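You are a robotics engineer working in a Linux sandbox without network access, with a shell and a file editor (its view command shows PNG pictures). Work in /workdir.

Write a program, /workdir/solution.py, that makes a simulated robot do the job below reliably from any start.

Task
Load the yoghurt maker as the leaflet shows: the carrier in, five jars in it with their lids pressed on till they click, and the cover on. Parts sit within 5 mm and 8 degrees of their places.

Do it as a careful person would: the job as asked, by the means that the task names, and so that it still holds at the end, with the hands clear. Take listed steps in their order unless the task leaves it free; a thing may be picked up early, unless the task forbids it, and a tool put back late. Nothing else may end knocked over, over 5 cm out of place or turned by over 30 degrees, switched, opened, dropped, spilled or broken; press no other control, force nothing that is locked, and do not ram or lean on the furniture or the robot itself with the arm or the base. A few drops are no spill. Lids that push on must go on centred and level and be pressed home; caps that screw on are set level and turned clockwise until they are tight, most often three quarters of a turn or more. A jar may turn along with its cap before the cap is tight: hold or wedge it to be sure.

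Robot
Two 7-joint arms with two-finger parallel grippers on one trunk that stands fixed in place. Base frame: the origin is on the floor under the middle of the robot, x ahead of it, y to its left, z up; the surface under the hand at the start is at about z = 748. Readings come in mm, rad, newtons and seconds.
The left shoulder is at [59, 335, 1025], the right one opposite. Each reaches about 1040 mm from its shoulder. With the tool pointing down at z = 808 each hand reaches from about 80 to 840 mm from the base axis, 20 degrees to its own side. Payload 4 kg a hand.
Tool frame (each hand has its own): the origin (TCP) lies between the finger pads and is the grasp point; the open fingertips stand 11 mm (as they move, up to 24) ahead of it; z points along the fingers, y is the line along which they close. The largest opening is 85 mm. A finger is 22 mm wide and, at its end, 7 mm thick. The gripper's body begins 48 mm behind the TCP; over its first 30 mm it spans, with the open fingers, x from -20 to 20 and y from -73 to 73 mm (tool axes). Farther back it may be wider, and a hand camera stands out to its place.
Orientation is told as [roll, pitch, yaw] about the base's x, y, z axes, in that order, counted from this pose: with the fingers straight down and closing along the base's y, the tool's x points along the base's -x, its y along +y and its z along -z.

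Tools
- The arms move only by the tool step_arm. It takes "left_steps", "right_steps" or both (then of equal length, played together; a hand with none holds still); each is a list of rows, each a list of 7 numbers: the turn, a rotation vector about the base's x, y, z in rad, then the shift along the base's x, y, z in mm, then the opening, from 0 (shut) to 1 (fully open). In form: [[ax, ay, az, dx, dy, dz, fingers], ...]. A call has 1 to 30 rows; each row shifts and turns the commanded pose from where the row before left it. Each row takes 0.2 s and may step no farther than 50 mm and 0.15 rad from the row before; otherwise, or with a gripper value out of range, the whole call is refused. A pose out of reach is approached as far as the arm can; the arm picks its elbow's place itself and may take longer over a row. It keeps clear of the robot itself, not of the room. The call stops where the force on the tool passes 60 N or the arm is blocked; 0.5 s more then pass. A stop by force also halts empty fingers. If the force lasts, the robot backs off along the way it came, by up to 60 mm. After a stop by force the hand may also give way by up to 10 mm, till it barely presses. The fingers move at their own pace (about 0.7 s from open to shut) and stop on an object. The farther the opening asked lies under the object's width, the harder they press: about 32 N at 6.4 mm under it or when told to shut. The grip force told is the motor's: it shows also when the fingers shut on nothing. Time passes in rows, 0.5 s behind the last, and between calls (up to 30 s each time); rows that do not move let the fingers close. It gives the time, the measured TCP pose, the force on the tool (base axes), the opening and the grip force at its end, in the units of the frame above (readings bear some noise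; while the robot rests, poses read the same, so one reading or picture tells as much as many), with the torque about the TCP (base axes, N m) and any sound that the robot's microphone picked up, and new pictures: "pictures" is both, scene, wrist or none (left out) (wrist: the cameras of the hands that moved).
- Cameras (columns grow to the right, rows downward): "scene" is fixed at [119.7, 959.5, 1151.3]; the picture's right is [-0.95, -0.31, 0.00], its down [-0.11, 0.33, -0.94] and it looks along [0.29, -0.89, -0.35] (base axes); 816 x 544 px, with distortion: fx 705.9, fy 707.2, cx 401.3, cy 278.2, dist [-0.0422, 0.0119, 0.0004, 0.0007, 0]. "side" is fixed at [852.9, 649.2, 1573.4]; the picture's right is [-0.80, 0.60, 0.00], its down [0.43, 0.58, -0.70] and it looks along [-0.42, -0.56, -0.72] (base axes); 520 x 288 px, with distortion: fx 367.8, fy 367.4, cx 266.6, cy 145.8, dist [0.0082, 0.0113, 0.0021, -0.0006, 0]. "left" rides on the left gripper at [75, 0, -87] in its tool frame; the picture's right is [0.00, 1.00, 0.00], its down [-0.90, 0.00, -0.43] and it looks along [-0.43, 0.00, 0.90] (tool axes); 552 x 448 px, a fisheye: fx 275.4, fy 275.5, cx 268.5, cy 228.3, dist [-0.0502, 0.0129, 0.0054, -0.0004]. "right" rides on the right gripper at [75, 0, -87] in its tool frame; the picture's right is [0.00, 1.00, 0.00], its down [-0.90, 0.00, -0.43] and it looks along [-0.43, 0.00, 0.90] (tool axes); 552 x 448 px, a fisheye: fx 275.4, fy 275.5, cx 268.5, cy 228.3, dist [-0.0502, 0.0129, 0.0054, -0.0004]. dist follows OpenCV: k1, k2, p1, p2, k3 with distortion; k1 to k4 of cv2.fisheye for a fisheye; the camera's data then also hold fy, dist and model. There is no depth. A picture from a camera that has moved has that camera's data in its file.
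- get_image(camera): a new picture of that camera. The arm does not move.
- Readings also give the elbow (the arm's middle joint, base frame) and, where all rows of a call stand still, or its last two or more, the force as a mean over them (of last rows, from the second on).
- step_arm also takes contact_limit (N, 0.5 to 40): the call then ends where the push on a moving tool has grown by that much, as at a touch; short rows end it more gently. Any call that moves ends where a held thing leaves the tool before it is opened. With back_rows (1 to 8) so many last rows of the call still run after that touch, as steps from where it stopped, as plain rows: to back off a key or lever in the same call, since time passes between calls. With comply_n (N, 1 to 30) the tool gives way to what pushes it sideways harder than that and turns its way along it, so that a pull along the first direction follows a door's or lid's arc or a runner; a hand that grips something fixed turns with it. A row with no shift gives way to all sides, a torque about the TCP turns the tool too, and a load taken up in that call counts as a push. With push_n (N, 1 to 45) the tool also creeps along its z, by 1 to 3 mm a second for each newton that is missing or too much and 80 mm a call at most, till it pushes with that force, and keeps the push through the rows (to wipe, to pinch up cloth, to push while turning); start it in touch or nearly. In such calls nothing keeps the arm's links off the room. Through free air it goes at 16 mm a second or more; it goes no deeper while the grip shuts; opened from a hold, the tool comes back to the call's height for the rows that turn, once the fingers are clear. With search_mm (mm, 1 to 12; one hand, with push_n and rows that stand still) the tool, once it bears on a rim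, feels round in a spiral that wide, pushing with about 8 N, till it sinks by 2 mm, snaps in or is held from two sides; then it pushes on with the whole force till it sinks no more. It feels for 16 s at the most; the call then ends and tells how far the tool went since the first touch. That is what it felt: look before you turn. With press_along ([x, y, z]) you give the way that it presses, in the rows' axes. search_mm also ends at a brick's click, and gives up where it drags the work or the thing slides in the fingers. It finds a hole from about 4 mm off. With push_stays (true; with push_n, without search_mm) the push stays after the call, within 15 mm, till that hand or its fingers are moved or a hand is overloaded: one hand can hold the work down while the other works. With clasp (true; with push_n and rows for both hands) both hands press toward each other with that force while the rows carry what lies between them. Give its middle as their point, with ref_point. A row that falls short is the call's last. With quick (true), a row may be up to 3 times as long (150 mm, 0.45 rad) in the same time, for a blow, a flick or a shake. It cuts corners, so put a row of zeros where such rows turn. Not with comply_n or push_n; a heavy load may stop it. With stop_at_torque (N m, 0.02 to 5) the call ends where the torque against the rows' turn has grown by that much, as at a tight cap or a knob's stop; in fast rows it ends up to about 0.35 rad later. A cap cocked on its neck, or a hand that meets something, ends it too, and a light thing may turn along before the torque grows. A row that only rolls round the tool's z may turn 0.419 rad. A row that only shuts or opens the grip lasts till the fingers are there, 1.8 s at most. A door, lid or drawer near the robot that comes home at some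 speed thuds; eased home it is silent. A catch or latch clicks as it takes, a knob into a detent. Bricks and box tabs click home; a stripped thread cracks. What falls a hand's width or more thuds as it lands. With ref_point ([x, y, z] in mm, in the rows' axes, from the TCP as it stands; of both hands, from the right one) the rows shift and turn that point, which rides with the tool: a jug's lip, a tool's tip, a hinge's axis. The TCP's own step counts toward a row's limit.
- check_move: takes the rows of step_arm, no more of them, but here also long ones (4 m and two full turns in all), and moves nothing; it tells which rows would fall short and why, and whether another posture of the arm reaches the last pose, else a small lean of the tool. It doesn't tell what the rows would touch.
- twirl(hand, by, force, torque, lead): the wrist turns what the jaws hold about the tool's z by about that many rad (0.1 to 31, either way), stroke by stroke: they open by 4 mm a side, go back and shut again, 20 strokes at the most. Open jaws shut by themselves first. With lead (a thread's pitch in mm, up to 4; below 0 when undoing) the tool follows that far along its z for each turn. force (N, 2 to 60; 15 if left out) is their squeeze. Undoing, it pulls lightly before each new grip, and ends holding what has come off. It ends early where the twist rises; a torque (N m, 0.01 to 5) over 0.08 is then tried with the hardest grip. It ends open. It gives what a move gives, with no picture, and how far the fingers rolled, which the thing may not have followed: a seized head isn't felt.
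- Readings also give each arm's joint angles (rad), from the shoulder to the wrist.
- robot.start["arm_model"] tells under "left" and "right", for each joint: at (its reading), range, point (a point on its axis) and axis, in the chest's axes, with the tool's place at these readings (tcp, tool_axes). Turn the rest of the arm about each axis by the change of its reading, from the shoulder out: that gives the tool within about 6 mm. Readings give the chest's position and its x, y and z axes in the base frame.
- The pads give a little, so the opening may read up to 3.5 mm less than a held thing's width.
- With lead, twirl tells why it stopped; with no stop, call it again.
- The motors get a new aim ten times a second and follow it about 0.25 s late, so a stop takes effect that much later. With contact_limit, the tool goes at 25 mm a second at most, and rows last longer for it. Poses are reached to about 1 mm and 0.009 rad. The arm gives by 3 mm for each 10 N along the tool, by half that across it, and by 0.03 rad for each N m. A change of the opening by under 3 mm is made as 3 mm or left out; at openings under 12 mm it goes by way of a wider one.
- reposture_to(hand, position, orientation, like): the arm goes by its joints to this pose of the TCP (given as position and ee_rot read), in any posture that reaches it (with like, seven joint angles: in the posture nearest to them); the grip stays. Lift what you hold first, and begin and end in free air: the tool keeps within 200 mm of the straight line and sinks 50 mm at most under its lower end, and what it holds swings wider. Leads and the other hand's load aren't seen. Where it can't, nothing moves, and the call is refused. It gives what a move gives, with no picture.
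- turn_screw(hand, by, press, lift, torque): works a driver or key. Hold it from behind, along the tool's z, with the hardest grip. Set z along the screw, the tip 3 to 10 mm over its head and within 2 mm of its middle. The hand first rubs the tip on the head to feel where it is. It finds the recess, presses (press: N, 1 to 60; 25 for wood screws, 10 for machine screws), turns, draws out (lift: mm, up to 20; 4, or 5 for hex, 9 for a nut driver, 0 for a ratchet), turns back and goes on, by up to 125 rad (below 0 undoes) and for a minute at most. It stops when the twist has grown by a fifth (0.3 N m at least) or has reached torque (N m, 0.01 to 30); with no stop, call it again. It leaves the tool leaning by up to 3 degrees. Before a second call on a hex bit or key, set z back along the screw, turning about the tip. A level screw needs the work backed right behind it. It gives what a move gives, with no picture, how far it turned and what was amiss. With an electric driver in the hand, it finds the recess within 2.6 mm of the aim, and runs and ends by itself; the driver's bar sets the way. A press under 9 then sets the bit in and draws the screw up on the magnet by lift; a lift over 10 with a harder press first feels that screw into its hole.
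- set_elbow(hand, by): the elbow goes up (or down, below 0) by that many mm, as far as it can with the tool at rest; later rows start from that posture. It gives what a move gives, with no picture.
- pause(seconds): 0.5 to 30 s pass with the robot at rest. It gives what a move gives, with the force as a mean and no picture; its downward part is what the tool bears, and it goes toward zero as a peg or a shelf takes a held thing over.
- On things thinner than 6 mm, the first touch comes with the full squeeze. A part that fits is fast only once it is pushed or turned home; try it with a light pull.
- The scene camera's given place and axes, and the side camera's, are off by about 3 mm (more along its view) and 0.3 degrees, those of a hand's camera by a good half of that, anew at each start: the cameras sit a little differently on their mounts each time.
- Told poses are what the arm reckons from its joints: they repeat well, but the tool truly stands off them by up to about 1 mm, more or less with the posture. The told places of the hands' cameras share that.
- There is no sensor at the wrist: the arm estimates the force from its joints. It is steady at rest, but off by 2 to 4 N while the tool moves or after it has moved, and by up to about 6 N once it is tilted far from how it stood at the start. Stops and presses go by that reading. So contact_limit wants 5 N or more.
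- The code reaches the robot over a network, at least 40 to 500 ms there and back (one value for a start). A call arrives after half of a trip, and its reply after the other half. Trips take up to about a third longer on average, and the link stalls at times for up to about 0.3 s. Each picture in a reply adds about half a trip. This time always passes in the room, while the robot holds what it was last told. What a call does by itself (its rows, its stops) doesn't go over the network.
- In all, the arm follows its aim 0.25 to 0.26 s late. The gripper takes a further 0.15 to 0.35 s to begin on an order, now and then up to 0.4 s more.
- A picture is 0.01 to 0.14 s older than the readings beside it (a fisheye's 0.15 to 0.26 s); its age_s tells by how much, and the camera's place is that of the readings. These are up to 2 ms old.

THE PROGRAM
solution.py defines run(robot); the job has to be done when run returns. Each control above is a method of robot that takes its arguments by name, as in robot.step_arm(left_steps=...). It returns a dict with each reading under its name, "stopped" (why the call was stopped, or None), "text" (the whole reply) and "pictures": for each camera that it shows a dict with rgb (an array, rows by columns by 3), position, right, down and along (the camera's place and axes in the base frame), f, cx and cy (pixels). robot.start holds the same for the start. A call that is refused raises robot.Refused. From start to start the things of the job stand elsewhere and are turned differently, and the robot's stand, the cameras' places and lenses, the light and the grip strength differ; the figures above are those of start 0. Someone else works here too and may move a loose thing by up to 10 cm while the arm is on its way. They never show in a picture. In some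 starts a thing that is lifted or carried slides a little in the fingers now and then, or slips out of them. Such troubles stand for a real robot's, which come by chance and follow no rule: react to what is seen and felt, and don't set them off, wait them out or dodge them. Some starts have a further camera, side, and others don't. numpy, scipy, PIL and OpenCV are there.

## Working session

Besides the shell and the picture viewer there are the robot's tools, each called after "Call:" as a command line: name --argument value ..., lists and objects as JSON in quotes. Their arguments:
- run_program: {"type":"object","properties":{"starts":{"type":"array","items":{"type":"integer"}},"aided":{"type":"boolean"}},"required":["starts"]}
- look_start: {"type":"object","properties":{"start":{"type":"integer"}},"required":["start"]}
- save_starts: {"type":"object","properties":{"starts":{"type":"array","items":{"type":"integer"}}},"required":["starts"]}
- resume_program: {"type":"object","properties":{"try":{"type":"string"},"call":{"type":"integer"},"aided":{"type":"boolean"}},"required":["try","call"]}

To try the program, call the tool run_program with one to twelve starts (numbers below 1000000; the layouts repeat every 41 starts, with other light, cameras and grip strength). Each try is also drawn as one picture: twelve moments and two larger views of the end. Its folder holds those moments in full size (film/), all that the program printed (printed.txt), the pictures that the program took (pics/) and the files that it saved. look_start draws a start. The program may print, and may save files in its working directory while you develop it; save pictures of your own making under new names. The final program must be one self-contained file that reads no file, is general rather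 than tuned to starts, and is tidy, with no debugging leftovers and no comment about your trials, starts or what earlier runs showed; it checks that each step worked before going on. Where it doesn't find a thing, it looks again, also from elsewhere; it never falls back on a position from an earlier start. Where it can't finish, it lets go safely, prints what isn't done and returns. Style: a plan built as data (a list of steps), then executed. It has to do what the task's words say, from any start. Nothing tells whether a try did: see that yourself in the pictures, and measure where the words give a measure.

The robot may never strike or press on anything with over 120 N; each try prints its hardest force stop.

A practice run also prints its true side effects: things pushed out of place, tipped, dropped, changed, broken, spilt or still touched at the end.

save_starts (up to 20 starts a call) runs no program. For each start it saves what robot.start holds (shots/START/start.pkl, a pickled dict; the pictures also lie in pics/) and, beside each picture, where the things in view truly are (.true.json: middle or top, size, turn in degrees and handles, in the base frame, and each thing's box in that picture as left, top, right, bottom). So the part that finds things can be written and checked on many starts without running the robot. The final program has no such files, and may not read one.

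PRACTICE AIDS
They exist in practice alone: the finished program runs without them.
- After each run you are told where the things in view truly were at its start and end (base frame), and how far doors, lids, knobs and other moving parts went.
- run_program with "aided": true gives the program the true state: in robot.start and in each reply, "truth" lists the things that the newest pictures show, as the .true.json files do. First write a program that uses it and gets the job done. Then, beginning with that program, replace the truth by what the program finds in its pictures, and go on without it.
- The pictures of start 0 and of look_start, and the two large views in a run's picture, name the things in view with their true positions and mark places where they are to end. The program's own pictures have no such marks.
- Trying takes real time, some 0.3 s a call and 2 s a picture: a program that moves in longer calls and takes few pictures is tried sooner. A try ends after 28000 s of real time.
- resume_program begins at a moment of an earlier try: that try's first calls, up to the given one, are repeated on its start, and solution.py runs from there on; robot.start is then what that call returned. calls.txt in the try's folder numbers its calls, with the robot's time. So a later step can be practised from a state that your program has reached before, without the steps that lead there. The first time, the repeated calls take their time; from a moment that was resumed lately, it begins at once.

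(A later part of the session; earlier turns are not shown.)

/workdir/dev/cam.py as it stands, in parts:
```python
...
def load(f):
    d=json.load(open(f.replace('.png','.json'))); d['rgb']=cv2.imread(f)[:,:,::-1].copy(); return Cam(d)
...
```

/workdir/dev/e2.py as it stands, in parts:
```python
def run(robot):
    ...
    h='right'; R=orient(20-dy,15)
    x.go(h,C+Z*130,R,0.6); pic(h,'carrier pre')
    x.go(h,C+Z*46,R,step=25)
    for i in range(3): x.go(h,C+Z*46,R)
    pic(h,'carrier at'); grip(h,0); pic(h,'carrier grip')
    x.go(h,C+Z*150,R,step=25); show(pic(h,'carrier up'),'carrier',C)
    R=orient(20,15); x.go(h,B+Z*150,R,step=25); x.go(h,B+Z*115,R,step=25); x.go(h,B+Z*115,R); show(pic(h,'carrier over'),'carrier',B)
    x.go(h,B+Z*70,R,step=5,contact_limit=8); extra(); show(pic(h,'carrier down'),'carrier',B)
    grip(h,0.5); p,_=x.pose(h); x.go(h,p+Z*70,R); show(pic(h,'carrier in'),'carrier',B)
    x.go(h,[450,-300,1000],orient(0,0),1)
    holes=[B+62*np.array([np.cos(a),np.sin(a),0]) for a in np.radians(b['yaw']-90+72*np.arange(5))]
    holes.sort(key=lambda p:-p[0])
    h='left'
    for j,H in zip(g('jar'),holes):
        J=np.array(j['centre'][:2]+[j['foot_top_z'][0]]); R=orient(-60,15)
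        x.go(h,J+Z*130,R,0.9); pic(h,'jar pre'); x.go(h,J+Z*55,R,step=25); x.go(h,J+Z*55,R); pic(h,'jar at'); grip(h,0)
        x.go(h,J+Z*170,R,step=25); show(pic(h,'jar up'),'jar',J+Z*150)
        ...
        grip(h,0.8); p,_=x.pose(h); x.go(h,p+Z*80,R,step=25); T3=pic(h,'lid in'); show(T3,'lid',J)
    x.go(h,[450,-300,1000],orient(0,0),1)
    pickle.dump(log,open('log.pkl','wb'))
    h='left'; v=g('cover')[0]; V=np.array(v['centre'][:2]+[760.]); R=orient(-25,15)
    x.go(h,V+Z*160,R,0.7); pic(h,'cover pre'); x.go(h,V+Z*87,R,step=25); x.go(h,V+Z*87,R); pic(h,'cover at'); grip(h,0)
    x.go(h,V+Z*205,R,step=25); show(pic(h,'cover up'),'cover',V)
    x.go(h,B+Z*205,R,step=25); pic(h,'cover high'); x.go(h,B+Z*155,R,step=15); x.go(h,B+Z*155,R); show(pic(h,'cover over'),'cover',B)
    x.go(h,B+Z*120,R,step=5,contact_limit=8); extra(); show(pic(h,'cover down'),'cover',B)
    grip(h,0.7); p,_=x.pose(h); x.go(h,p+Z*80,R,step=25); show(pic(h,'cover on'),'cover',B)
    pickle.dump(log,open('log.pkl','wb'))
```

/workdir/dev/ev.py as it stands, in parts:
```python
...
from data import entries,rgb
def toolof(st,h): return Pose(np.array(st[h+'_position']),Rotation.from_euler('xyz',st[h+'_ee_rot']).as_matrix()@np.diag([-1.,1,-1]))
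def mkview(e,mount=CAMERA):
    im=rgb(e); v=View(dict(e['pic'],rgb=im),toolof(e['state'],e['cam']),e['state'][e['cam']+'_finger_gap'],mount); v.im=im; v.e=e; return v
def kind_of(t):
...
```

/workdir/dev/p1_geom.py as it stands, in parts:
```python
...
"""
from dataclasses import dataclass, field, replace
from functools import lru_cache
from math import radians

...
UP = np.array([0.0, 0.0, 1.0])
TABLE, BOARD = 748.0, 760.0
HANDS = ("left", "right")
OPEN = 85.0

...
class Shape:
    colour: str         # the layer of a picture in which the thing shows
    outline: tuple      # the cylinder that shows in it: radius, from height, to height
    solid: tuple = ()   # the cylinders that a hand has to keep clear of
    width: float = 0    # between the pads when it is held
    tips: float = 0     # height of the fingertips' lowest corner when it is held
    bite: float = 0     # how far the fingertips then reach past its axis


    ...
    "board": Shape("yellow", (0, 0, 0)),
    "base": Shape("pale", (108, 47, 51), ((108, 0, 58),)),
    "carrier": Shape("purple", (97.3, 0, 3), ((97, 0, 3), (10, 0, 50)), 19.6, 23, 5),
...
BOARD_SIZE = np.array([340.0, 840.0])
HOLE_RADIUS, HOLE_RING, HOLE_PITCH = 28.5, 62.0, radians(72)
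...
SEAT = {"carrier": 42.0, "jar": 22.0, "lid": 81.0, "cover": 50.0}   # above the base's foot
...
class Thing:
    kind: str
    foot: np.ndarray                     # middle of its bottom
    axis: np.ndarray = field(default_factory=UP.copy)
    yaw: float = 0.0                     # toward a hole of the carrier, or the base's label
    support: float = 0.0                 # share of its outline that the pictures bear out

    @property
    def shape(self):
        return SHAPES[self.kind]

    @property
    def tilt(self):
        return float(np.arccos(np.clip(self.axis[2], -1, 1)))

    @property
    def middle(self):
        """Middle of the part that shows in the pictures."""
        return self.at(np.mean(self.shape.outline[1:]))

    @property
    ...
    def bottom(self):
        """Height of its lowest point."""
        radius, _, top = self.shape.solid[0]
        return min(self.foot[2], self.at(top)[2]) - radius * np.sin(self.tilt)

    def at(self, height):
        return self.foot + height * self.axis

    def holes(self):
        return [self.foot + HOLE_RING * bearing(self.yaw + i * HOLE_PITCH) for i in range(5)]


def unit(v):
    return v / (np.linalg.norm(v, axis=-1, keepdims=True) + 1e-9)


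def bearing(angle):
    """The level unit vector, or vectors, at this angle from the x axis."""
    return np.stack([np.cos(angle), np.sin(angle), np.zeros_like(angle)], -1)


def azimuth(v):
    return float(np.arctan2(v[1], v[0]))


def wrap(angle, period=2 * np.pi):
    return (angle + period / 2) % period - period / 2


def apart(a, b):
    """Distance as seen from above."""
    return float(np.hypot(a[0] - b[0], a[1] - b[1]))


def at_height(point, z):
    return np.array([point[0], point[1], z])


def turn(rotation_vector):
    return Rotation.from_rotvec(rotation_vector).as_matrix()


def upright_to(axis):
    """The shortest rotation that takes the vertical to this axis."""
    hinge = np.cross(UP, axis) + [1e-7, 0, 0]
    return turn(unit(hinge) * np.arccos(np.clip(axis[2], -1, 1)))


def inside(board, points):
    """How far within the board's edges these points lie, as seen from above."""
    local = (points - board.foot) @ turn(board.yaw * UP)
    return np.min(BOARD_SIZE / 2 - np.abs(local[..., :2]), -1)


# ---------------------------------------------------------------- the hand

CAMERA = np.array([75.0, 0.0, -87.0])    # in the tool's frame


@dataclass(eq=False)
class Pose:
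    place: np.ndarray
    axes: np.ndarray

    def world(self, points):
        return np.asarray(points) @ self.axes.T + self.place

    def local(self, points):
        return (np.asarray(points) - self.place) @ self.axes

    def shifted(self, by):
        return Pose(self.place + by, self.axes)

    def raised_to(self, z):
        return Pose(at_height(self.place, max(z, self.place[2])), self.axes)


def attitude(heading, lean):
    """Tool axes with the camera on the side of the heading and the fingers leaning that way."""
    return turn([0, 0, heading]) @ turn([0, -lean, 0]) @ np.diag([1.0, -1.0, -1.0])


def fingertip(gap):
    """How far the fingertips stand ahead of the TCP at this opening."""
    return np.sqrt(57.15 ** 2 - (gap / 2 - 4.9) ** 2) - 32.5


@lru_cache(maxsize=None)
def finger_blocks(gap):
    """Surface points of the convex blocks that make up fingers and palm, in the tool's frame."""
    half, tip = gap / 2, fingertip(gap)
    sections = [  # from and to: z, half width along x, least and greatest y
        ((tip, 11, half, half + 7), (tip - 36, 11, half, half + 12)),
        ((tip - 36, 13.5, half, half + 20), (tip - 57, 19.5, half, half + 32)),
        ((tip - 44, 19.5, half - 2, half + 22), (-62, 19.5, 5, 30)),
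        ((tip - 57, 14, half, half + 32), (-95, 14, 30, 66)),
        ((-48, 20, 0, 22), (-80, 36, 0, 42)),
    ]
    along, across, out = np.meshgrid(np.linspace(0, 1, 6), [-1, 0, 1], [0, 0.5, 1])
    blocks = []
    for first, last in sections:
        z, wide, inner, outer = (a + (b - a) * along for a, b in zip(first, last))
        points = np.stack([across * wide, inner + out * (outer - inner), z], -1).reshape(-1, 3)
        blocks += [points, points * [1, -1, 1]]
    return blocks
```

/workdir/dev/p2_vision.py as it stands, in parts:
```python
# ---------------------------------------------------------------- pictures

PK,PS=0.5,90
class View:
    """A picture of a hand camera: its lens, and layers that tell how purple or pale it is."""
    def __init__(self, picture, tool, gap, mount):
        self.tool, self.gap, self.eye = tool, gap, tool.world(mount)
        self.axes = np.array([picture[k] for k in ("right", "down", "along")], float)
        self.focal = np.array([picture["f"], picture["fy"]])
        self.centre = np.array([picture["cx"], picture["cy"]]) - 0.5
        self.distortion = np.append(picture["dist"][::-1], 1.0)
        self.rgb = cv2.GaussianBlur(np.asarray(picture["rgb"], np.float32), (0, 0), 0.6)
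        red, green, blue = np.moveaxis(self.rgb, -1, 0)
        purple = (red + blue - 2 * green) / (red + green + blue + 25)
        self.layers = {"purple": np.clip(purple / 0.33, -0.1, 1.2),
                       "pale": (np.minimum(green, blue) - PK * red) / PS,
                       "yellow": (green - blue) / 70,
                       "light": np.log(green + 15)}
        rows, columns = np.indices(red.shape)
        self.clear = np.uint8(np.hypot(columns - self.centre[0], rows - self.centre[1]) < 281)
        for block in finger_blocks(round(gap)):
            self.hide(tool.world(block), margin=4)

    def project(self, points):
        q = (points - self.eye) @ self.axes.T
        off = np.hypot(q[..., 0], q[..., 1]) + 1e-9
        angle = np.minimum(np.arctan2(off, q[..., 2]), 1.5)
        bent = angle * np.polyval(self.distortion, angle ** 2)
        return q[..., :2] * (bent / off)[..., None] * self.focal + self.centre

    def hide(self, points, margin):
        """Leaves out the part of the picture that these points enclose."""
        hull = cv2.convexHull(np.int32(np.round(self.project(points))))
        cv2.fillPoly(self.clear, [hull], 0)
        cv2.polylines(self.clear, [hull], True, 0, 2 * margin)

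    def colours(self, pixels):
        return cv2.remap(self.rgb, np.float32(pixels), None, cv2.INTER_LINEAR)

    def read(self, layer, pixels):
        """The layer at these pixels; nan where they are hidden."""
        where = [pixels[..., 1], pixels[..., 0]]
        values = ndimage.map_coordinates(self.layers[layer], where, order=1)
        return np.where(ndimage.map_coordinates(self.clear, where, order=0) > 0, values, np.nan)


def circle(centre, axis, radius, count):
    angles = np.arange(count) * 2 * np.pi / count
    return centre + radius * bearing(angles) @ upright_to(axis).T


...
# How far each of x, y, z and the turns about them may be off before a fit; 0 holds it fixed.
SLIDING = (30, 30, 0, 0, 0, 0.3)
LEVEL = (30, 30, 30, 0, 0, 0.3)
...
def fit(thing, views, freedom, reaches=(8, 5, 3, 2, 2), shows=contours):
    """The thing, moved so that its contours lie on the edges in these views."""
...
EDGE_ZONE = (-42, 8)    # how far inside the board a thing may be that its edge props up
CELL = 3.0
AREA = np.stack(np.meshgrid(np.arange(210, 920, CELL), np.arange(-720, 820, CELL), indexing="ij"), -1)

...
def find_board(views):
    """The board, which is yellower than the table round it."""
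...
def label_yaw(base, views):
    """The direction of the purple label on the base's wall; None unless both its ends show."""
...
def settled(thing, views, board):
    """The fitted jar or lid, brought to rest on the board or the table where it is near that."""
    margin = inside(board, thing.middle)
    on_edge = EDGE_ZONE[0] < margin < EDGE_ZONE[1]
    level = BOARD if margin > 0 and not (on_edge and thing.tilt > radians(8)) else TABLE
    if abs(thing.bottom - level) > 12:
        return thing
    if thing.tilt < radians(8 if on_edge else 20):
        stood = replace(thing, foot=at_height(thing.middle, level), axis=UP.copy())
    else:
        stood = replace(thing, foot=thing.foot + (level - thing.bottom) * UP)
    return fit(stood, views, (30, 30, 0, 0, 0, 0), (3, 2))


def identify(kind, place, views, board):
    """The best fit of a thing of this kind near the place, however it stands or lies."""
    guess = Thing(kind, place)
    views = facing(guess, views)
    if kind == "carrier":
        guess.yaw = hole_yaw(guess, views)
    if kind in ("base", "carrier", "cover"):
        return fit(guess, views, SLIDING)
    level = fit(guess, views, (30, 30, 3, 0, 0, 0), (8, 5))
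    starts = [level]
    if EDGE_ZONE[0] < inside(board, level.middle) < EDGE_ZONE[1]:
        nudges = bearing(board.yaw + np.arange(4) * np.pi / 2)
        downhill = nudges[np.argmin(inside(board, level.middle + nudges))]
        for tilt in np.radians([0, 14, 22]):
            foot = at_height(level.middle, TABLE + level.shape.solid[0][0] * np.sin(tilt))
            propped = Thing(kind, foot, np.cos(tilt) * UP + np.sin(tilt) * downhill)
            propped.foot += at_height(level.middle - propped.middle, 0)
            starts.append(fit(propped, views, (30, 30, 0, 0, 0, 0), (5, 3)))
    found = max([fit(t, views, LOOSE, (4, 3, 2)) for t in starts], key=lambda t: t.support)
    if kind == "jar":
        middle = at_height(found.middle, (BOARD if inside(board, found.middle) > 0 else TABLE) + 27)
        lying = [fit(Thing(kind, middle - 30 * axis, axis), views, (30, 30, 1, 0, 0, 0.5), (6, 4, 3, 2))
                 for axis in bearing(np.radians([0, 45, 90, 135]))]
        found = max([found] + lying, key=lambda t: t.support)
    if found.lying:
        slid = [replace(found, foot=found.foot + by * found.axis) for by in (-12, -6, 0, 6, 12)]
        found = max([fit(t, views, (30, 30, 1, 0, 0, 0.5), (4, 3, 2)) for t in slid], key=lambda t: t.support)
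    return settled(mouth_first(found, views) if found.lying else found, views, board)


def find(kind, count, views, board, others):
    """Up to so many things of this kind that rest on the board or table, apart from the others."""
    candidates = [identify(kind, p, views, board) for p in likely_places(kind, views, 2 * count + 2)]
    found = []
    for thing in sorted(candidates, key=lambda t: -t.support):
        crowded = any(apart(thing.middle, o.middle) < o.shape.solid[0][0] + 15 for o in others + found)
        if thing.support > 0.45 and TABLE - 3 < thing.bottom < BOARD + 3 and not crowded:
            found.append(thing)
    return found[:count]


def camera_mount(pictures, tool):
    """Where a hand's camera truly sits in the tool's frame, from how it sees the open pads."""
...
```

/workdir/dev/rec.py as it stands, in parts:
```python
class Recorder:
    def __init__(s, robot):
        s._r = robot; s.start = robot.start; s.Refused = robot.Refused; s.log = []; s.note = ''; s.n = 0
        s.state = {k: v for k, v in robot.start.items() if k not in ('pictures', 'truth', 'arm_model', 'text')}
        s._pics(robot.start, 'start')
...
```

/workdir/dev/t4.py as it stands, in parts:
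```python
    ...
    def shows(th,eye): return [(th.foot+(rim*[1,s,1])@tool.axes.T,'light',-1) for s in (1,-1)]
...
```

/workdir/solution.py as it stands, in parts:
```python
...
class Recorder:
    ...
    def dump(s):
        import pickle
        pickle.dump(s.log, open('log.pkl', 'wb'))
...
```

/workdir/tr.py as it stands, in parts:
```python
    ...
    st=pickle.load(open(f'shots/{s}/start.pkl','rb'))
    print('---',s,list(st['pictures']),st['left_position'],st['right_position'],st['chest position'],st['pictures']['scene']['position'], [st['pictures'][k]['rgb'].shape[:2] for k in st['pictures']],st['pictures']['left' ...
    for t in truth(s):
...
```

```bash
cd /workdir && python3 - <<'E'
import re
p='dev/p1_geom.py'; s=open(p).read()
s=s.replace('''    solid: tuple = ()   # the cylinders that a hand has to keep clear of
''','''    solid: tuple = ()   # the tubes that a hand keeps clear of: outer and inner radius, height
''')
s=s.replace('((108, 0, 58),)','((108, 100, 58),)')
s=s.replace('''    @property
    def tilt(self):''','''    @property
    def radius(self):
        return self.shape.solid[0][0]

    @property
    def tilt(self):''')
s=s.replace('''        radius, _, top = self.shape.solid[0]
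        return min(self.foot[2], self.at(top)[2]) - radius * np.sin(self.tilt)
''','''        top = self.at(self.shape.solid[0][2])
        return min(self.foot[2], top[2]) - self.radius * np.sin(self.tilt)
''')
s=s.replace('''def inside(board, points):
    """How far within the board's edges these points lie, as seen from above."""
    local = (points - board.foot) @ turn(board.yaw * UP)
    return np.min(BOARD_SIZE / 2 - np.abs(local[..., :2]), -1)
''','''def inside(board, points):
    """How far within the board's edges these points lie, as seen from above."""
    local = (points - board.foot) @ turn(board.yaw * UP)
    return np.min(BOARD_SIZE / 2 - np.abs(local[..., :2]), -1)


def behind(board, points):
    """How far beyond the board's far edge, where the leaflet stands, these points lie."""
    return (points - board.foot) @ bearing(board.yaw) - BOARD_SIZE[0] / 2


def clearance(points, things):
    """The least distance from any of these points to any of the things; below 0 inside one."""
    least = np.inf
    for thing in things:
        height = (points - thing.foot) @ thing.axis
        radius = np.linalg.norm(points - thing.at(height[:, None]), axis=1)
        for outer, inner, top in thing.shape.solid:
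            beside = np.maximum(radius - outer, inner - radius) if inner else radius - outer
            beyond = np.maximum(height - top, -height)
            distance = np.hypot(beside.clip(0), beyond.clip(0)) + np.maximum(beside, beyond).clip(None, 0)
            least = min(least, distance.min())
    return least
''')
s=s.replace('''
    def raised_to(self, z):
        return Pose(at_height(self.place, max(z, self.place[2])), self.axes)
''','')
s=s.replace('''def fingertip(gap):''','''def heading_of(axes):
    return azimuth(np.cross(UP, axes[:, 1]))


def carried(thing, before, after):
    """The thing as it stands once the hand that holds it has gone from one pose to the other."""
    spin = after.axes @ before.axes.T
    return replace(thing, foot=after.world(before.local(thing.foot)), axis=spin @ thing.axis,
                   yaw=azimuth(spin @ bearing(thing.yaw)))


def fingertip(gap):''')
s+='''

@lru_cache(maxsize=None)
def hand_points(gap):
    """Surface points of fingers, palm, wrist and camera, in the tool's frame."""
    ring = bearing(np.arange(12) * np.pi / 6)
    wrist = [48 * ring + z * UP for z in range(-100, -370, -24)]
    camera = [CAMERA + 24 * ring + z * UP for z in (10, -10, -30)]
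    return np.concatenate(finger_blocks(gap) + wrist + camera)


def grip_pose(thing, heading, lean):
    """The pose in which a hand holds the thing; heading and lean count from the thing's own."""
    shape = thing.shape
    axes = upright_to(thing.axis) @ attitude(thing.yaw + heading, lean)
    pinch = [-4, 0, fingertip(shape.width) - shape.bite]
    height = shape.tips + shape.bite * np.cos(lean) + 7 * np.sin(lean) - (12 if thing.lying else 0)
    return Pose(thing.at(height) - axes @ pinch, axes)
'''
open(p,'w').write(s)
p='dev/p2_vision.py'; s=open(p).read()
s=s.replace('PK,PS=0.5,90\n','\n').replace('- PK * red) / PS','- red / 2) / 90')
s=s.replace('level.shape.solid[0][0]','level.radius').replace('o.shape.solid[0][0]','o.radius')
s=s.replace('''        if thing.support > 0.45 and TABLE - 3 < thing.bottom < BOARD + 3 and not crowded:
''','''        resting = TABLE - 3 < thing.bottom < BOARD + 3 and behind(board, thing.middle) < 30
        if thing.support > SEEN and resting and not crowded:
''')
s=s.replace('''CELL = 3.0
''','''SEEN = 0.45             # the support from which a thing counts as seen
CELL = 3.0
''')
s=s.replace('''    def colours(self, pixels):''','''    def without(self, things):
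        """This view, but for the parts of it that these things cover."""
        view = copy(self)
        view.clear = self.clear.copy()
        for thing in things:
            for radius, _, top in thing.shape.solid:
                ends = [circle(thing.at(height), thing.axis, radius, 24) for height in (0, top)]
                view.hide(np.concatenate(ends), margin=2)
        return view

    def colours(self, pixels):''')
open(p,'w').write(s)
p='dev/p1_geom.py'; s=open(p).read()
s=s.replace('from dataclasses','from copy import copy\nfrom dataclasses')
open(p,'w').write(s)
E
cat > dev/p3_motion.py <<'E'


# ---------------------------------------------------------------- the arms

class Surprise(Exception):
    """Something is not as a step expects it."""


TRAVEL = 876.0                  # hand and load stay above this height between places
WRIST = np.array([0.0, 0.0, -309.5])
REACH = (300, 700)              # least and greatest distance of the wrist from the shoulder
REST_PLACE, REST_HEADING = (400, 560, 1040), 0.58                 # of the left hand
REST_JOINTS = [-0.58, 0.3, 0.0, 1.6, 0.0, 1.1, 0.0]
TOLD_AXES = np.diag([-1.0, 1.0, -1.0])                            # at a told orientation of zero
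STILL = np.zeros(6)


def rows_between(start, end, pace):
    """Turns and shifts that lead from one pose to the other; the camera never swings round behind."""
    headings = heading_of(start.axes), heading_of(end.axes)
    first, last = (turn(-heading * UP) @ pose.axes for heading, pose in zip(headings, (start, end)))
    tip, swing = Rotation.from_matrix(last @ first.T).as_rotvec(), headings[1] - headings[0]
    shift = end.place - start.place
    count = int(max(np.linalg.norm(shift) / pace, (abs(swing) + np.linalg.norm(tip)) / 0.14)) + 1
    axes = Rotation.from_matrix([turn((headings[0] + share * swing) * UP) @ turn(share * tip) @ first
                                 for share in np.linspace(0, 1, count + 1)])
    return [np.append(spin, shift / count) for spin in (axes[1:] * axes[:-1].inv()).as_rotvec()]


class Arm:
    """One arm with its hand, its camera and the thing that it holds."""

    def __init__(self, robot, hand):
        self.robot, self.hand, self.side = robot, hand, 1 if hand == "left" else -1
        chest = Pose(np.array(robot.start["chest position"]), np.transpose(robot.start["chest axes"]))
        self.shoulder = chest.world(robot.start["arm_model"][hand]["point"][1])
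        self.mount, self.opening = CAMERA, OPEN
        self.load, self.heard, self.resting = None, "", False
        self.note(robot.start)

    def note(self, reply):
        """Takes over the readings of a reply."""
        axes = Rotation.from_euler("xyz", reply[self.hand + "_ee_rot"]).as_matrix() @ TOLD_AXES
        pose = Pose(np.array(reply[self.hand + "_position"]), axes)
        if self.load:
            self.load = carried(self.load, self.pose, pose)
        self.pose, self.gap = pose, reply[self.hand + "_finger_gap"]
        self.heard += str(reply.get("heard", ""))
        if self.load and self.gap < self.load.shape.width - 8:
            self.load = None
            raise Surprise("it slipped out of the fingers")

    def step(self, moves, **options):
        """Plays these turns and shifts; tells whether they ran to their end."""
        self.resting = False
        for first in range(0, len(moves), 30):
            rows = [[*map(float, move), self.opening / OPEN] for move in moves[first:first + 30]]
            reply = self.robot.step_arm(**{self.hand + "_steps": rows}, **options)
            self.note(reply)
            if reply["stopped"]:
                return False
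        return True

    def set_gap(self, opening):
        if opening != self.opening:
            self.opening = opening
            self.step([STILL])

    def move(self, pose):
        """Goes straight to the pose, through free air."""
        for _ in range(3):
            if not self.step(rows_between(self.pose, pose, 30 if self.load else 45) + [STILL]):
                raise Surprise("the arm was stopped on its way")
            askew = Rotation.from_matrix(self.pose.axes @ pose.axes.T).magnitude()
            if np.linalg.norm(self.pose.place - pose.place) < 2.5 and askew < 0.02:
                return
        raise Surprise("the arm does not get there")

    def feel(self, shift, force, pace):
        """Goes slowly by this shift or till it touches something; gives the way that is left."""
        target = self.pose.shifted(shift)
        for _ in range(4):
            before = self.pose.place
            free = self.step(rows_between(self.pose, target, pace), contact_limit=force)
            if free or np.linalg.norm(self.pose.place - before) < 2:
                break
        return np.linalg.norm(target.place - self.pose.place)

    def aloft(self, pose):
        """The pose, raised as far as hand and load need to pass over everything."""
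        lowest = pose.world(hand_points(round(self.gap)))[:, 2].min()
        if self.load:
            lowest = min(lowest, carried(self.load, self.pose, pose).bottom)
        return pose.shifted(max(TRAVEL - lowest, 0) * UP)

    def rise(self):
        if self.aloft(self.pose).place[2] > self.pose.place[2] + 4:
            self.move(self.aloft(self.pose))

    def travel(self, pose):
        """Goes over the things to the pose, or to above it where it is low."""
        self.rise()
        self.move(self.aloft(pose))

    def rest(self):
        """Takes the hand out of the other's way, and the arm into its usual posture."""
        if not self.resting:
            self.rise()
            axes = attitude(self.side * REST_HEADING, 0)
            self.note(self.robot.reposture_to(
                hand=self.hand, position=[float(v) for v in np.multiply(REST_PLACE, [1, self.side, 1])],
                orientation=Rotation.from_matrix(axes @ TOLD_AXES).as_euler("xyz").tolist(), like=REST_JOINTS))
            self.resting = True

    def ease(self, pose):
        """How comfortably the arm reaches the pose: above 0 where it does."""
        stretch = np.linalg.norm(pose.world(WRIST) - self.shoulder)
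        twist = abs(wrap(heading_of(pose.axes) - azimuth(pose.world(WRIST) - self.shoulder)))
        return min((stretch - REACH[0]) / 3, (REACH[1] - stretch) / 3, 20 * (2.2 - twist))

    def picture(self):
        return self.robot.get_image(camera=self.hand)["pictures"][self.hand]

    def look(self):
        return View(self.picture(), self.pose, self.gap, self.mount)

    def pose_with_eye(self, eye, axes):
        return Pose(eye - axes @ self.mount, axes)

    def look_down(self, point, axes):
        """A view from right above the point, with open fingers."""
        self.rise()
        self.set_gap(OPEN)
        self.travel(self.pose_with_eye(point, axes))
        return self.look()

    def scan(self, poses):
        """Views from these poses, which also tell how the camera sits on the hand."""
        self.set_gap(OPEN)
        shots = []
        for pose in poses:
            self.travel(pose)
            shots.append((self.picture(), self.pose))
        self.mount = camera_mount([picture for picture, _ in shots], self.pose)
        self.open_view = View(*shots[-1], OPEN, self.mount)
        return [View(picture, pose, OPEN, self.mount) for picture, pose in shots]

    def share_in_view(self, pose, points):
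        """The share of these points that the camera would see past the open fingers."""
        view = self.open_view
        return np.mean(np.isfinite(view.read("pale", view.project(view.tool.world(pose.local(points))))))
E
python3 - <<'E'
import pickle
st=pickle.load(open('/workdir/shots/0/start.pkl','rb'))
print(st.keys()); print(st['arm_model']['left'].keys(), st['arm_model']['left']['point'][1], st['chest position'])
import numpy as np
for s in (1,2,3,5,8,13,21,34):
    st=pickle.load(open(f'/workdir/shots/{s}/start.pkl','rb')); print(s,st['chest position'],st['left_position'],st['left_ee_rot'],st['left_joint angles'],st['right_position'],st['right_joint angles'])
E
grep -h -o "'heard[^]]*]" runs/*/printed.txt | sort | uniq -c
```

```text
dict_keys(['stopped', 'text', 'clock', 'left_position', 'left_ee_rot', 'left_ft_force', 'left_moment', 'left_finger_gap', 'left_grasp_force', 'left_joint angles', 'left_elbow', 'right_position', 'right_ee_rot', 'right_ft_force', 'right_moment', 'right_finger_gap', 'right_grasp_force', 'right_joint angles', 'right_elbow', 'chest position', 'chest axes', 'pictures', 'arm_model'])
dict_keys(['at', 'range', 'point', 'axis', 'slides', 'tcp', 'tool_axes']) [58.9, 335.3, 0.0] [0.2, -0.1, 1024.9]
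1 [0.0, 0.1, 1024.9] [474.9, 263.8, 1025.4] [0.0, 0.0, 0.0] [-0.162, 0.323, -0.435, 1.571, 0.141, 1.279, 2.848] [448.2, -102.9, 1102.9] [0.258, 0.358, -0.412, 1.267, 0.141, 1.545, 2.491]
2 [0.1, 0.1, 1024.6] [423.0, 180.9, 1067.0] [0.0, -0.002, 0.001] [-0.04, 0.243, -0.55, 1.55, 0.129, 1.384, 2.62] [481.8, -249.8, 1064.8] [-0.511, 0.503, -1.133, 1.429, 0.45, 1.491, 2.534]
3 [-0.1, -0.1, 1024.8] [478.8, 256.8, 1053.1] [0.0, 0.0, 0.0] [-0.37, 0.384, -0.791, 1.478, 0.274, 1.393, 2.709] [445.2, -116.3, 1115.5] [0.143, 0.353, -0.552, 1.258, 0.183, 1.578, 2.473]
5 [0.2, 0.2, 1024.7] [437.9, 140.9, 1111.7] [0.002, 0.0, 0.002] [0.119, 0.3, -0.492, 1.328, 0.141, 1.548, 2.546] [414.1, -199.0, 1119.5] [-0.529, 0.382, -1.3, 1.433, 0.37, 1.599, 2.405]
8 [0.0, -0.0, 1024.8] [516.5, 171.0, 1022.5] [0.002, 0.0, 0.002] [-0.035, 0.51, -0.613, 1.356, 0.291, 1.367, 2.564] [520.5, -157.6, 1015.4] [-0.04, 0.548, -0.675, 1.342, 0.339, 1.367, 2.508]
13 [-0.0, 0.1, 1025.0] [507.3, 368.9, 1047.2] [-0.002, -0.002, 0.002] [0.347, 0.375, 0.646, 1.452, -0.227, 1.388, -2.836] [448.4, -101.7, 1104.8] [0.257, 0.36, -0.419, 1.258, 0.145, 1.55, 2.489]
21 [-0.0, -0.1, 1024.7] [411.3, 204.9, 1113.6] [0.0, 0.0, 0.0] [0.044, 0.159, -0.354, 1.478, 0.054, 1.513, 2.744] [434.3, -150.1, 1105.0] [0.016, 0.298, -0.604, 1.37, 0.168, 1.524, 2.534]
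34 [0.1, -0.0, 1024.8] [461.9, 286.6, 1023.9] [0.0, 0.002, 0.002] [-0.721, 0.599, -1.365, 1.607, 0.592, 1.426, 2.442] [450.0, -93.1, 1106.0] [0.284, 0.375, -0.407, 1.232, 0.147, 1.564, 2.477]
      3 'heard']
      4 'heard: snap']
```

```bash
cd /workdir && sed -i 's/twist = abs(wrap(heading_of(pose.axes) - azimuth(pose.world(WRIST) - self.shoulder)))/twist = abs(heading_of(pose.axes) - azimuth(pose.world(WRIST) - self.shoulder))/; s/return min((stretch - REACH\[0\]) \/ 3, (REACH\[1\] - stretch) \/ 3, 20 \* (2.2 - twist))/return min((stretch - REACH[0]) \/ 3, (REACH[1] - stretch) \/ 3, 16 * (2.3 - twist))/' dev/p3_motion.py
cat > dev/p4_task.py <<'E'


# ---------------------------------------------------------------- choosing grips

LEANS = np.radians([10, 18, 26, 32, 38])
LYING_LEANS = np.radians([62, 70])
HEADINGS = np.radians(np.arange(0, 360, 12))
AMPLE = 14.0                    # room beyond this counts for nothing
TAKE_SLACK, GIVE_SLACK = 16, 9  # how much wider than the thing the fingers open


@dataclass
class Transfer:
    """How an arm takes a thing, and how it gives it up."""
    arm: Arm
    thing: Thing
    goal: Thing
    lean: float
    take: float
    give: float
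    merit: float


def room(points, things, board):
    """How much room these points of a hand have; below 0 where they hit something."""
    floor = np.where(inside(board, points) > -4, BOARD, TABLE)
    if np.min(points[:, 2] - floor) < 1:
        return -1.0
    leaflet = np.min((points[:, 2] - TABLE) / 2 - behind(board, points))
    return min(clearance(points, things), leaflet + 5, AMPLE)


def best_transfer(arms, leans, thing, takes, goal, gives):
    """The best of the transfers that two tables of merit, by arm, lean and heading, allow."""
    takes, gives = takes[..., :, None], gives[..., None, :]
    merit = np.minimum(takes, gives)
    if thing.kind == "carrier":
        merit = np.where(np.abs(wrap(HEADINGS[:, None] - HEADINGS, HOLE_PITCH)) < 0.01, merit, -np.inf)
    liking = merit + 0.1 * (takes + gives) - 5 * np.abs(leans - radians(18))[:, None, None] + 10 * (merit > 1)
    arm, lean, take, give = best = np.unravel_index(liking.argmax(), liking.shape)
    return Transfer(arms[arm], thing, goal, leans[lean], HEADINGS[take], HEADINGS[give], merit[best])


# ---------------------------------------------------------------- the job

COUNT = {"carrier": 1, "cover": 1, "jar": 5, "lid": 5}
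RESTS_ON = {"carrier": "base", "jar": "carrier", "lid": "jar", "cover": "base"}
STATIONS = [[(380, 450), (380, 130), (600, 130), (600, 450)],       # of the left hand
            [(680, 290), (490, 290), (300, 600), (520, 620), (490, 0)]]
NUDGES = [np.zeros(3), *(2.5 * bearing(np.radians([0, 180, 60, 240, 120, 300])))]


class Job:
    """What is known of the things on the table, and the skills that load them."""

    def __init__(self, robot):
        self.arms = [Arm(robot, hand) for hand in HANDS]
        self.board = None
        self.loose = []         # things that are still to be loaded
        self.parts = {}         # the base and what is in it, by kind and number
        self.order = None       # the carrier's holes, the farthest first

    @property
    def base(self):
        return self.parts["base", 0]

    def things(self):
        return self.loose + list(self.parts.values())

    def use(self, arm):
        for other in self.arms:
            if other is not arm:
                other.rest()
        return arm

    def in_machine(self, thing):
        return apart(thing.middle, self.base.foot) < self.base.radius

    def awkward(self, thing):
        """Whether it is tilted, or stands so near the board's edge that it may be."""
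        on_edge = EDGE_ZONE[0] < inside(self.board, thing.middle) < EDGE_ZONE[1]
        return thing.tilt > 0.01 or on_edge

    def goal(self, kind, number):
        """Where this thing belongs, going by what it is to rest on."""
        under = self.under(kind, number)
        place = under.holes()[self.order[number]] if kind == "jar" else under.foot
        return Thing(kind, at_height(place, self.base.foot[2] + SEAT[kind]), yaw=self.base.yaw)

    def under(self, kind, number):
        return self.parts[RESTS_ON[kind], number if kind == "lid" else 0]

    # ------------------------------------------------------------ looking

    def survey(self):
        """Finds the board, the base and the loose things; looks from further places if some are missing."""
        for arm in self.arms:
            arm.rest()
        views = []
        for stations in STATIONS:
            for arm in self.arms:
                poses = [Pose(np.array([x, arm.side * y, 1040.0]), attitude(0, radians(8))) for x, y in stations]
                views += self.use(arm).scan([pose for pose in poses if arm.ease(pose) > 0])
            if self.take_stock(views):
                break
        if not self.parts:
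            raise Surprise("the base is not in sight")

    def take_stock(self, views):
        """Notes what these views show; tells whether that is all there should be."""
        self.board = find_board(views)
        bases = find("base", 1, views, self.board, [])
        if not bases:
            return False
        shift = bases[0].foot - self.parts.setdefault(("base", 0), bases[0]).foot
        self.loose = [thing for thing in self.loose if self.in_machine(thing)]
        for thing in self.things():
            thing.foot = thing.foot + shift
        views = [view.without([t for t in self.things() if t.kind in ("jar", "lid")]) for view in views]
        for kind, count in COUNT.items():
            missing = count - sum(thing.kind == kind for thing in self.things())
            if missing:
                self.loose += find(kind, missing, views, self.board, self.things())
        return len(self.things()) == 1 + sum(COUNT.values())

    def views_from(self, eyes, points):
        """Views of these points, from those of the places that a camera can be brought to."""
        for eye in eyes:
            options = []
            for arm, heading, lean in product(self.arms, HEADINGS[::2], np.radians([0, 15, 30, 45])):
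                pose = arm.aloft(arm.pose_with_eye(eye, attitude(heading, lean)))
                if arm.ease(pose) > 2 and room(pose.world(hand_points(OPEN)), [], self.board) >= AMPLE:
                    liking = arm.share_in_view(pose, points) + min(arm.ease(pose), 30) / 400 - arm.resting / 10
                    options.append((liking, arm, pose))
            if options:
                _, arm, pose = max(options, key=lambda option: option[0])
                self.use(arm).set_gap(OPEN)
                arm.travel(pose)
                yield arm.look()

    def read_label(self):
        """Looks at the base's wall from one side after another, till its label shows."""
        base, views = self.base, []
        for radius, angle in product((260, 200), np.radians([155, -155, 100, -100, 45, -45, 0])):
            eye = at_height(base.foot + radius * bearing(angle), 1000)
            wall = base.at(30) + base.radius * bearing(angle + np.radians(np.arange(-60, 61, 10)))
            views += [view.without([t for t in self.loose if t.kind == "jar"]) for view in self.views_from([eye], wall)]
            yaw = label_yaw(base, views)
            if yaw is not None:
                base.yaw = yaw
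                self.order = np.argsort([-hole[0] for hole in base.holes()])
                return
        raise Surprise("the base's label is not in sight")

    def confirm(self, thing, view, within):
        """Puts the thing where the view shows it, which has to be this near to where it was thought."""
        top = thing.at(thing.shape.outline[2])[2]
        nearer = [t for t in self.things() if t is not thing and t.kind in ("jar", "lid")
                  and t.at(t.shape.solid[0][2])[2] > top + 1]
        seen = fit(thing, [view.without(nearer)], SLIDING if thing.kind == "carrier" else SHIFTING)
        if seen.support < SEEN or apart(seen.foot, thing.foot) > within:
            raise Surprise(f"the {thing.kind} is not where it was")
        thing.foot, thing.yaw = seen.foot, seen.yaw

    def examine(self, thing):
        """Learns from close views how a jar or lid stands or lies."""
        eyes = at_height(thing.middle, 990) + 110 * bearing(np.radians([90, 0, -90, 180]))
        views = list(self.views_from(eyes, circle(thing.middle, UP, 45, 12)))
        seen = identify(thing.kind, at_height(thing.middle, BOARD), views, self.board)
        if seen.support < SEEN:
            raise Surprise(f"the {thing.kind} is not where it was")
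        thing.foot, thing.axis, thing.yaw = seen.foot, seen.axis, azimuth(seen.axis)

    # ------------------------------------------------------------ planning

    def holds(self, thing, leans, gone=None):
        """The merit of holding the thing where it is, by arm, lean and heading; below 0 it won't do."""
        near = [t for t in self.things() if t is not gone and 10 < apart(t.middle, thing.middle) < 400]
        hand = np.concatenate([hand_points(round(thing.shape.width + slack)) for slack in (0, TAKE_SLACK)])
        table = np.full((len(self.arms), len(leans), len(HEADINGS)), -np.inf)
        for (i, lean), (j, heading) in product(enumerate(leans), enumerate(HEADINGS)):
            pose = grip_pose(thing, heading, lean)
            high = pose.shifted((TRAVEL - thing.bottom) * UP)
            above = Pose(at_height(thing.foot - pose.axes @ CAMERA, TRAVEL + 15), pose.axes)
            ease = np.array([min(map(arm.ease, (pose, high, above))) for arm in self.arms])
            if ease.max() > 0:
                table[:, i, j] = np.minimum(ease, room(pose.world(hand), near, self.board)) + ease / 50
        return table

    def spots(self, thing):
        """Free places on the board for the thing, the nearest first."""
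        grid = np.stack(np.meshgrid(np.arange(-120, 121, 40), np.arange(-360, 361, 60), [0]), -1).reshape(-1, 3)
        others = [t for t in self.things() if t is not thing]
        free = [place for place in self.board.foot + grid @ turn(self.board.yaw * UP).T
                if inside(self.board, place) > thing.radius
                and all(apart(place, t.middle) > thing.radius + t.radius + 20 for t in others)]
        return [Thing(thing.kind, place) for place in sorted(free, key=lambda p: apart(p, thing.middle))]

    def choose(self, goal):
        """The best way to bring a loose thing to the goal; it may first have to stand elsewhere."""
        gives = self.holds(goal, LEANS)
        for _ in range(3):
            waiting = [thing for thing in self.loose if thing.kind == goal.kind]
            waiting = [thing for thing in waiting if self.in_machine(thing)] or waiting
            if not waiting:
                raise Surprise(f"no {goal.kind} is in sight")
            transfers = [best_transfer(self.arms, LEANS, thing, self.holds(thing, LEANS), goal, gives)
                         for thing in waiting if not self.awkward(thing)]
            if any(transfer.merit > 2 for transfer in transfers):
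                return max(transfers, key=lambda transfer: transfer.merit)
            if not any(self.stand_anew(thing, goal, gives) for thing in sorted(waiting, key=lambda t: t.tilt)):
                break
        raise Surprise(f"there is no way to hold the {goal.kind}")

    def stand_anew(self, thing, goal, gives):
        """Stands the thing on a free place from which it can go to its goal; tells whether it could."""
        if self.awkward(thing) and thing.kind in ("jar", "lid"):
            self.examine(thing)
        leans = LYING_LEANS if thing.lying else LEANS
        takes, options = self.holds(thing, leans), []
        for spot in self.spots(thing) if takes.max() > 0 else []:
            first = best_transfer(self.arms, leans, thing, takes, spot, self.holds(spot, leans, thing))
            second = best_transfer(self.arms, LEANS, spot, self.holds(spot, LEANS, thing), goal, gives)
            options.append((min(first.merit, second.merit), first))
            if options[-1][0] > min(takes.max(), gives.max(), AMPLE) - 4:
                break
        merit, transfer = max(options, key=lambda option: option[0], default=(0, None))
        if merit > 0:
            self.take(transfer)
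            self.set_down(transfer.arm, grip_pose(transfer.goal, transfer.give, transfer.lean), transfer.goal)
        return merit > 0

    # ------------------------------------------------------------ handling

    def take(self, transfer):
        """Grips the thing and lifts it."""
        arm, thing, width = self.use(transfer.arm), transfer.thing, transfer.thing.shape.width

        def grip():
            return grip_pose(thing, transfer.take, transfer.lean)

        across = grip().axes[:, 1]
        way = unit(UP - across[2] * across)
        way *= (TRAVEL - thing.bottom - thing.shape.tips + 4) / way[2]
        arm.set_gap(OPEN)
        arm.travel(grip().shifted(way))
        self.confirm(thing, arm.look(), 15)
        arm.set_gap(width + TAKE_SLACK)
        arm.move(grip().shifted(way))
        if arm.feel(grip().place - arm.pose.place, 10, 5) > 3:
            raise Surprise(f"something is in the way of the {thing.kind}")
        self.confirm(thing, arm.look(), 7)
        arm.move(grip())
        arm.set_gap(0)
        if abs(arm.gap - width) > 4:
            arm.set_gap(width + TAKE_SLACK)
            raise Surprise(f"the fingers did not get the {thing.kind}")
        self.loose.remove(thing)
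        arm.load = replace(thing, foot=thing.foot + ((arm.pose.place - grip().place) @ across) * across)
        arm.held = transfer
        arm.rise()

    def let_go(self, arm):
        load, arm.load = arm.load, None
        arm.set_gap(load.shape.width + GIVE_SLACK)
        arm.rise()

    def set_down(self, arm, pose, spot):
        """Stands the held thing on a free place."""
        arm.travel(pose)
        arm.feel(spot.foot - arm.load.foot + 15 * UP, 10, 5)
        arm.feel(spot.foot - arm.load.foot - 8 * UP, 7, 2)
        self.loose.append(Thing(spot.kind, at_height(arm.load.foot, spot.foot[2]), yaw=arm.load.yaw))
        self.let_go(arm)

    def seat(self, transfer, goal):
        """Lowers the held thing into its place, feeling round for it where it sits on a rim."""
        arm = transfer.arm
        arm.travel(grip_pose(goal, transfer.give, transfer.lean))
        arm.look()
        for nudge in NUDGES:
            arm.feel(goal.foot + nudge + 28 * UP - arm.load.foot, 10, 5)
            arm.move(arm.pose.shifted(at_height(goal.foot + nudge - arm.load.foot, 0)))
            arm.feel((goal.foot[2] - 6 - arm.load.foot[2]) * UP, 7, 2)
            if arm.load.foot[2] < goal.foot[2] + 4:
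                self.let_go(arm)
                return
            arm.move(arm.pose.shifted(8 * UP))
        raise Surprise(f"the {goal.kind} does not go into its place")

    def press(self, arm, lid, axes):
        """Presses the lid with shut fingers; tells whether it clicked."""
        edge = np.array([-11, 0, fingertip(0)])
        top = lid.at(lid.shape.solid[0][2])
        arm.set_gap(0)
        arm.travel(Pose(top - axes @ edge, axes))
        arm.feel(top - 5 * UP - arm.pose.world(edge), 7, 2)
        inward = unit(at_height(arm.shoulder - top, 0))
        for force in (24, 30, 38):
            if "snap" not in arm.heard:
                arm.step([STILL] * 5, push_n=force, press_along=unit(inward / 4 - UP).tolist())
        arm.rise()
        return "snap" in arm.heard

    def load(self, kind, number):
        """Brings one thing to its place and checks that it sits there."""
        transfer = self.choose(self.goal(kind, number))
        arm = self.use(transfer.arm)
        axes = grip_pose(transfer.goal, transfer.give, transfer.lean).axes
        self.confirm(self.under(kind, number), arm.look_down(transfer.goal.foot, axes), 10)
        goal = self.goal(kind, number)
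        self.take(transfer)
        arm.heard = ""
        self.seat(transfer, goal)
        placed = replace(goal)
        self.loose.append(placed)
        self.confirm(placed, arm.look_down(goal.foot, axes), 12)
        if apart(placed.foot, goal.foot) > 4 or abs(placed.yaw - goal.yaw) > radians(3):
            raise Surprise(f"the {kind} sits askew")
        if kind == "lid" and not self.press(arm, placed, axes):
            raise Surprise("the lid does not click")
        self.loose.remove(placed)
        self.parts[kind, number] = placed

    def free_hands(self):
        """Puts down what a hand holds, and takes the hands away."""
        for arm in self.arms:
            if arm.load:
                arm.rise()
                lean, index = np.array([arm.held.lean]), self.arms.index(arm)
                for spot in self.spots(arm.held.thing):
                    merits = self.holds(spot, lean)[index, 0]
                    if merits.max() > 5:
                        self.set_down(arm, grip_pose(spot, HEADINGS[merits.argmax()], lean[0]), spot)
                        break
            arm.rest()


# ---------------------------------------------------------------- the plan

PLAN = [
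    ("find the base's label", Job.read_label, ()),
    ("carrier in", Job.load, ("carrier", 0)),
    *[(f"jar {number + 1} in", Job.load, ("jar", number)) for number in range(5)],
    *[(f"lid {number + 1} pressed on", Job.load, ("lid", number)) for number in range(5)],
    ("cover on", Job.load, ("cover", 0)),
]
ATTEMPTS = 5


def run(robot):
    job, lost = Job(robot), True
    for index, (name, action, arguments) in enumerate(PLAN):
        for _ in range(ATTEMPTS):
            try:
                if lost:
                    job.free_hands()
                    job.survey()
                action(job, *arguments)
                lost = False
                break
            except (Surprise, robot.Refused) as why:
                print(f"{name}: {why}")
                lost = True
        else:
            print("Not done:", "; ".join(step[0] for step in PLAN[index:]))
            break
    job.free_hands()
E
python3 - <<'E'
p='/workdir/dev/p1_geom.py'; s=open(p).read()
s=s.replace('from math import','from itertools import product\nfrom math import'); open(p,'w').write(s)
p='/workdir/dev/p2_vision.py'; s=open(p).read()
s=s.replace('SLIDING = (','SHIFTING = (30, 30, 0, 0, 0, 0)\nSLIDING = (').replace('(30, 30, 0, 0, 0, 0), (','SHIFTING, ('); open(p,'w').write(s)
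p='/workdir/dev/p1_geom.py'; s=open(p).read()
s=s.replace('OPEN = 85.0','OPEN = 85'); open(p,'w').write(s)
E
cat > dev/dbg.py <<'E'


# ---- development wrapper ----
import pickle, sys, time, traceback
_H=dict(base=58,carrier=50,jar=68,lid=15,cover=81)
_out=open('dev.txt','w')
def _log(*a): print(*a,file=_out,flush=True)
def _f(v,n=1): return '['+' '.join(f'{x:.{n}f}' for x in np.ravel(v))+']'
class _Rec:
    def __init__(s,r):
        s._r=r; s.start=r.start; s.Refused=r.Refused; s.log=[]; s.n=0; s.truth=[]; s.job=None
        s.state={k:v for k,v in r.start.items() if k not in('pictures','truth','arm_model','text')}; s._pics(r.start)
    def _pics(s,r):
        for c,p in (r.get('pictures') or {}).items():
            s.truth=r.get('truth') or []
            arm=[a for a in s.job.arms if a.hand==c] if s.job else []
            stack=[f.name for f in traceback.extract_stack() if not f.name.startswith('_')][-6:]
            s.log.append(dict(cam=c,pic={k:v for k,v in p.items() if k!='rgb'},state=dict(s.state),truth=s.truth,note='/'.join(stack),call=s.n,
                mount=arm[0].mount if arm else None, load=dict(vars(arm[0].load)) if arm and arm[0].load else None,
                things=[dict(vars(t)) for t in s.job.things()] if s.job else []))
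    def __getattr__(s,name):
        f=getattr(s._r,name)
        def _call(*a,**k):
            r=f(*a,**k); s.n+=1
            if 'left_position' in r:
                s.state={k:v for k,v in r.items() if k not in('pictures','truth','text')}
                h='left' if 'left_steps' in k or k.get('hand')=='left' else 'right'
                o={a:b for a,b in k.items() if a in('contact_limit','push_n','search_mm')}
                st=(r['stopped'] or '').replace('the force on the tool changed by as much as was asked','CONTACT').split('; the commanded')[0]
                _log(f"    #{s.n} t{r['clock']:.0f} {name[:4]} {h[0]} n{len(k.get(h+'_steps',[]))} {o or ''} {_f(r[h+'_position'])} F{_f(r[h+'_ft_force'],0)} gap {r[h+'_finger_gap']} q{_f(r[h+'_joint angles'])} {st} {r.get('heard','')}")
            s._pics(r); return r
        return _call
def _err(t,truth):
    c=t.at(_H[t.kind]/2); T=[x for x in truth if x['name'].endswith(t.kind)]
    if not T: return 'no truth'
    x=min(T,key=lambda x:np.linalg.norm(c-x['centre']))
    s=f"err {_f(c-x['centre'])} tilt {np.degrees(t.tilt):.0f}/{x['tilt']}"
    if t.kind=='carrier': s+=f" yaw {np.degrees(wrap(t.yaw-radians(x['yaw']-90),HOLE_PITCH)):.1f}"
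    if t.kind=='base': s+=f" yaw {np.degrees(wrap(t.yaw-radians(x['yaw']-90))):.1f}"
    return s
_run=run
def run(robot):
    R=_Rec(robot)
    def hook(cls,name,pre=None,post=None):
        f=getattr(cls,name)
        def _g(*a,**k):
            if pre: pre(*a)
            try: r=f(*a,**k)
            except Surprise as e:
                _log(f'  !! {name}: {e}'); raise
            if post: post(r,*a)
            return r
        setattr(cls,name,_g); return _g
    hook(Job,'__init__',post=lambda r,j,*a:setattr(R,'job',j))
    def stock(r,j,*a):
        T=[t for e in R.log[-18:] for t in e['truth']]
        for t in j.things(): _log(f'  stock {t.kind} {_f(t.foot,0)} s{t.support:.2f}',_err(t,T))
    hook(Job,'take_stock',post=stock)
    hook(Job,'take',pre=lambda j,t:_log(f' take {t.thing.kind} {t.arm.hand} lean {np.degrees(t.lean):.0f} take {np.degrees(wrap(t.take+t.thing.yaw)):.0f} give {np.degrees(wrap(t.give+t.goal.yaw)):.0f} merit {t.merit:.1f} from {_f(t.thing.foot,0)} to {_f(t.goal.foot,0)}'))
    hook(Job,'examine',post=lambda r,j,t:_log('  examined',t.kind,_f(t.axis,2),_err(t,R.truth)))
    hook(Job,'let_go',pre=lambda j,a:_log('  let go at',_f(a.load.foot)))
    for n in('seat','press','set_down','free_hands'): hook(Job,n,pre=lambda *a,n=n:_log(' '+n))
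    g=globals(); f0=g['fit']
    def _fit(thing,views,*a,**k):
        r=f0(thing,views,*a,**k); who=sys._getframe(1).f_code.co_name
        if who in vars(Job) or who in vars(Arm): _log(f"  fit {who}<{sys._getframe(2).f_code.co_name} {thing.kind} pic{len(R.log)-1} s{r.support:.2f} moved {_f(r.foot-thing.foot)}",_err(r,R.truth))
        return r
    g['fit']=_fit
    def looked(v,arm):
        if arm.load: _log(f'  inhand pic{len(R.log)-1} {arm.load.kind}',_err(arm.load,R.truth))
    hook(Arm,'look',post=looked)
    for i,(name,action,args) in enumerate(PLAN):
        def _act(j,*a,name=name,action=action):
            _log('STEP',name,f'#{R.n}'); action(j,*a)
            if action.__name__=='read_label': _log('  label',_err(j.base,[t for e in R.log for t in e['truth']]))
        PLAN[i]=(name,_act,args)
    try: _run(R)
    finally: pickle.dump(R.log,open('log.pkl','wb'))
E
cat > dev/build.sh <<'E'
cd /workdir; cat dev/p1_geom.py dev/p2_vision.py dev/p3_motion.py dev/p4_task.py "$@" > solution.py; python3 -m pyflakes solution.py 2>/dev/null; python3 -c "import ast;ast.parse(open('solution.py').read())"; wc -l solution.py
E
sh dev/build.sh dev/dbg.py
```

```text
1202 solution.py
```

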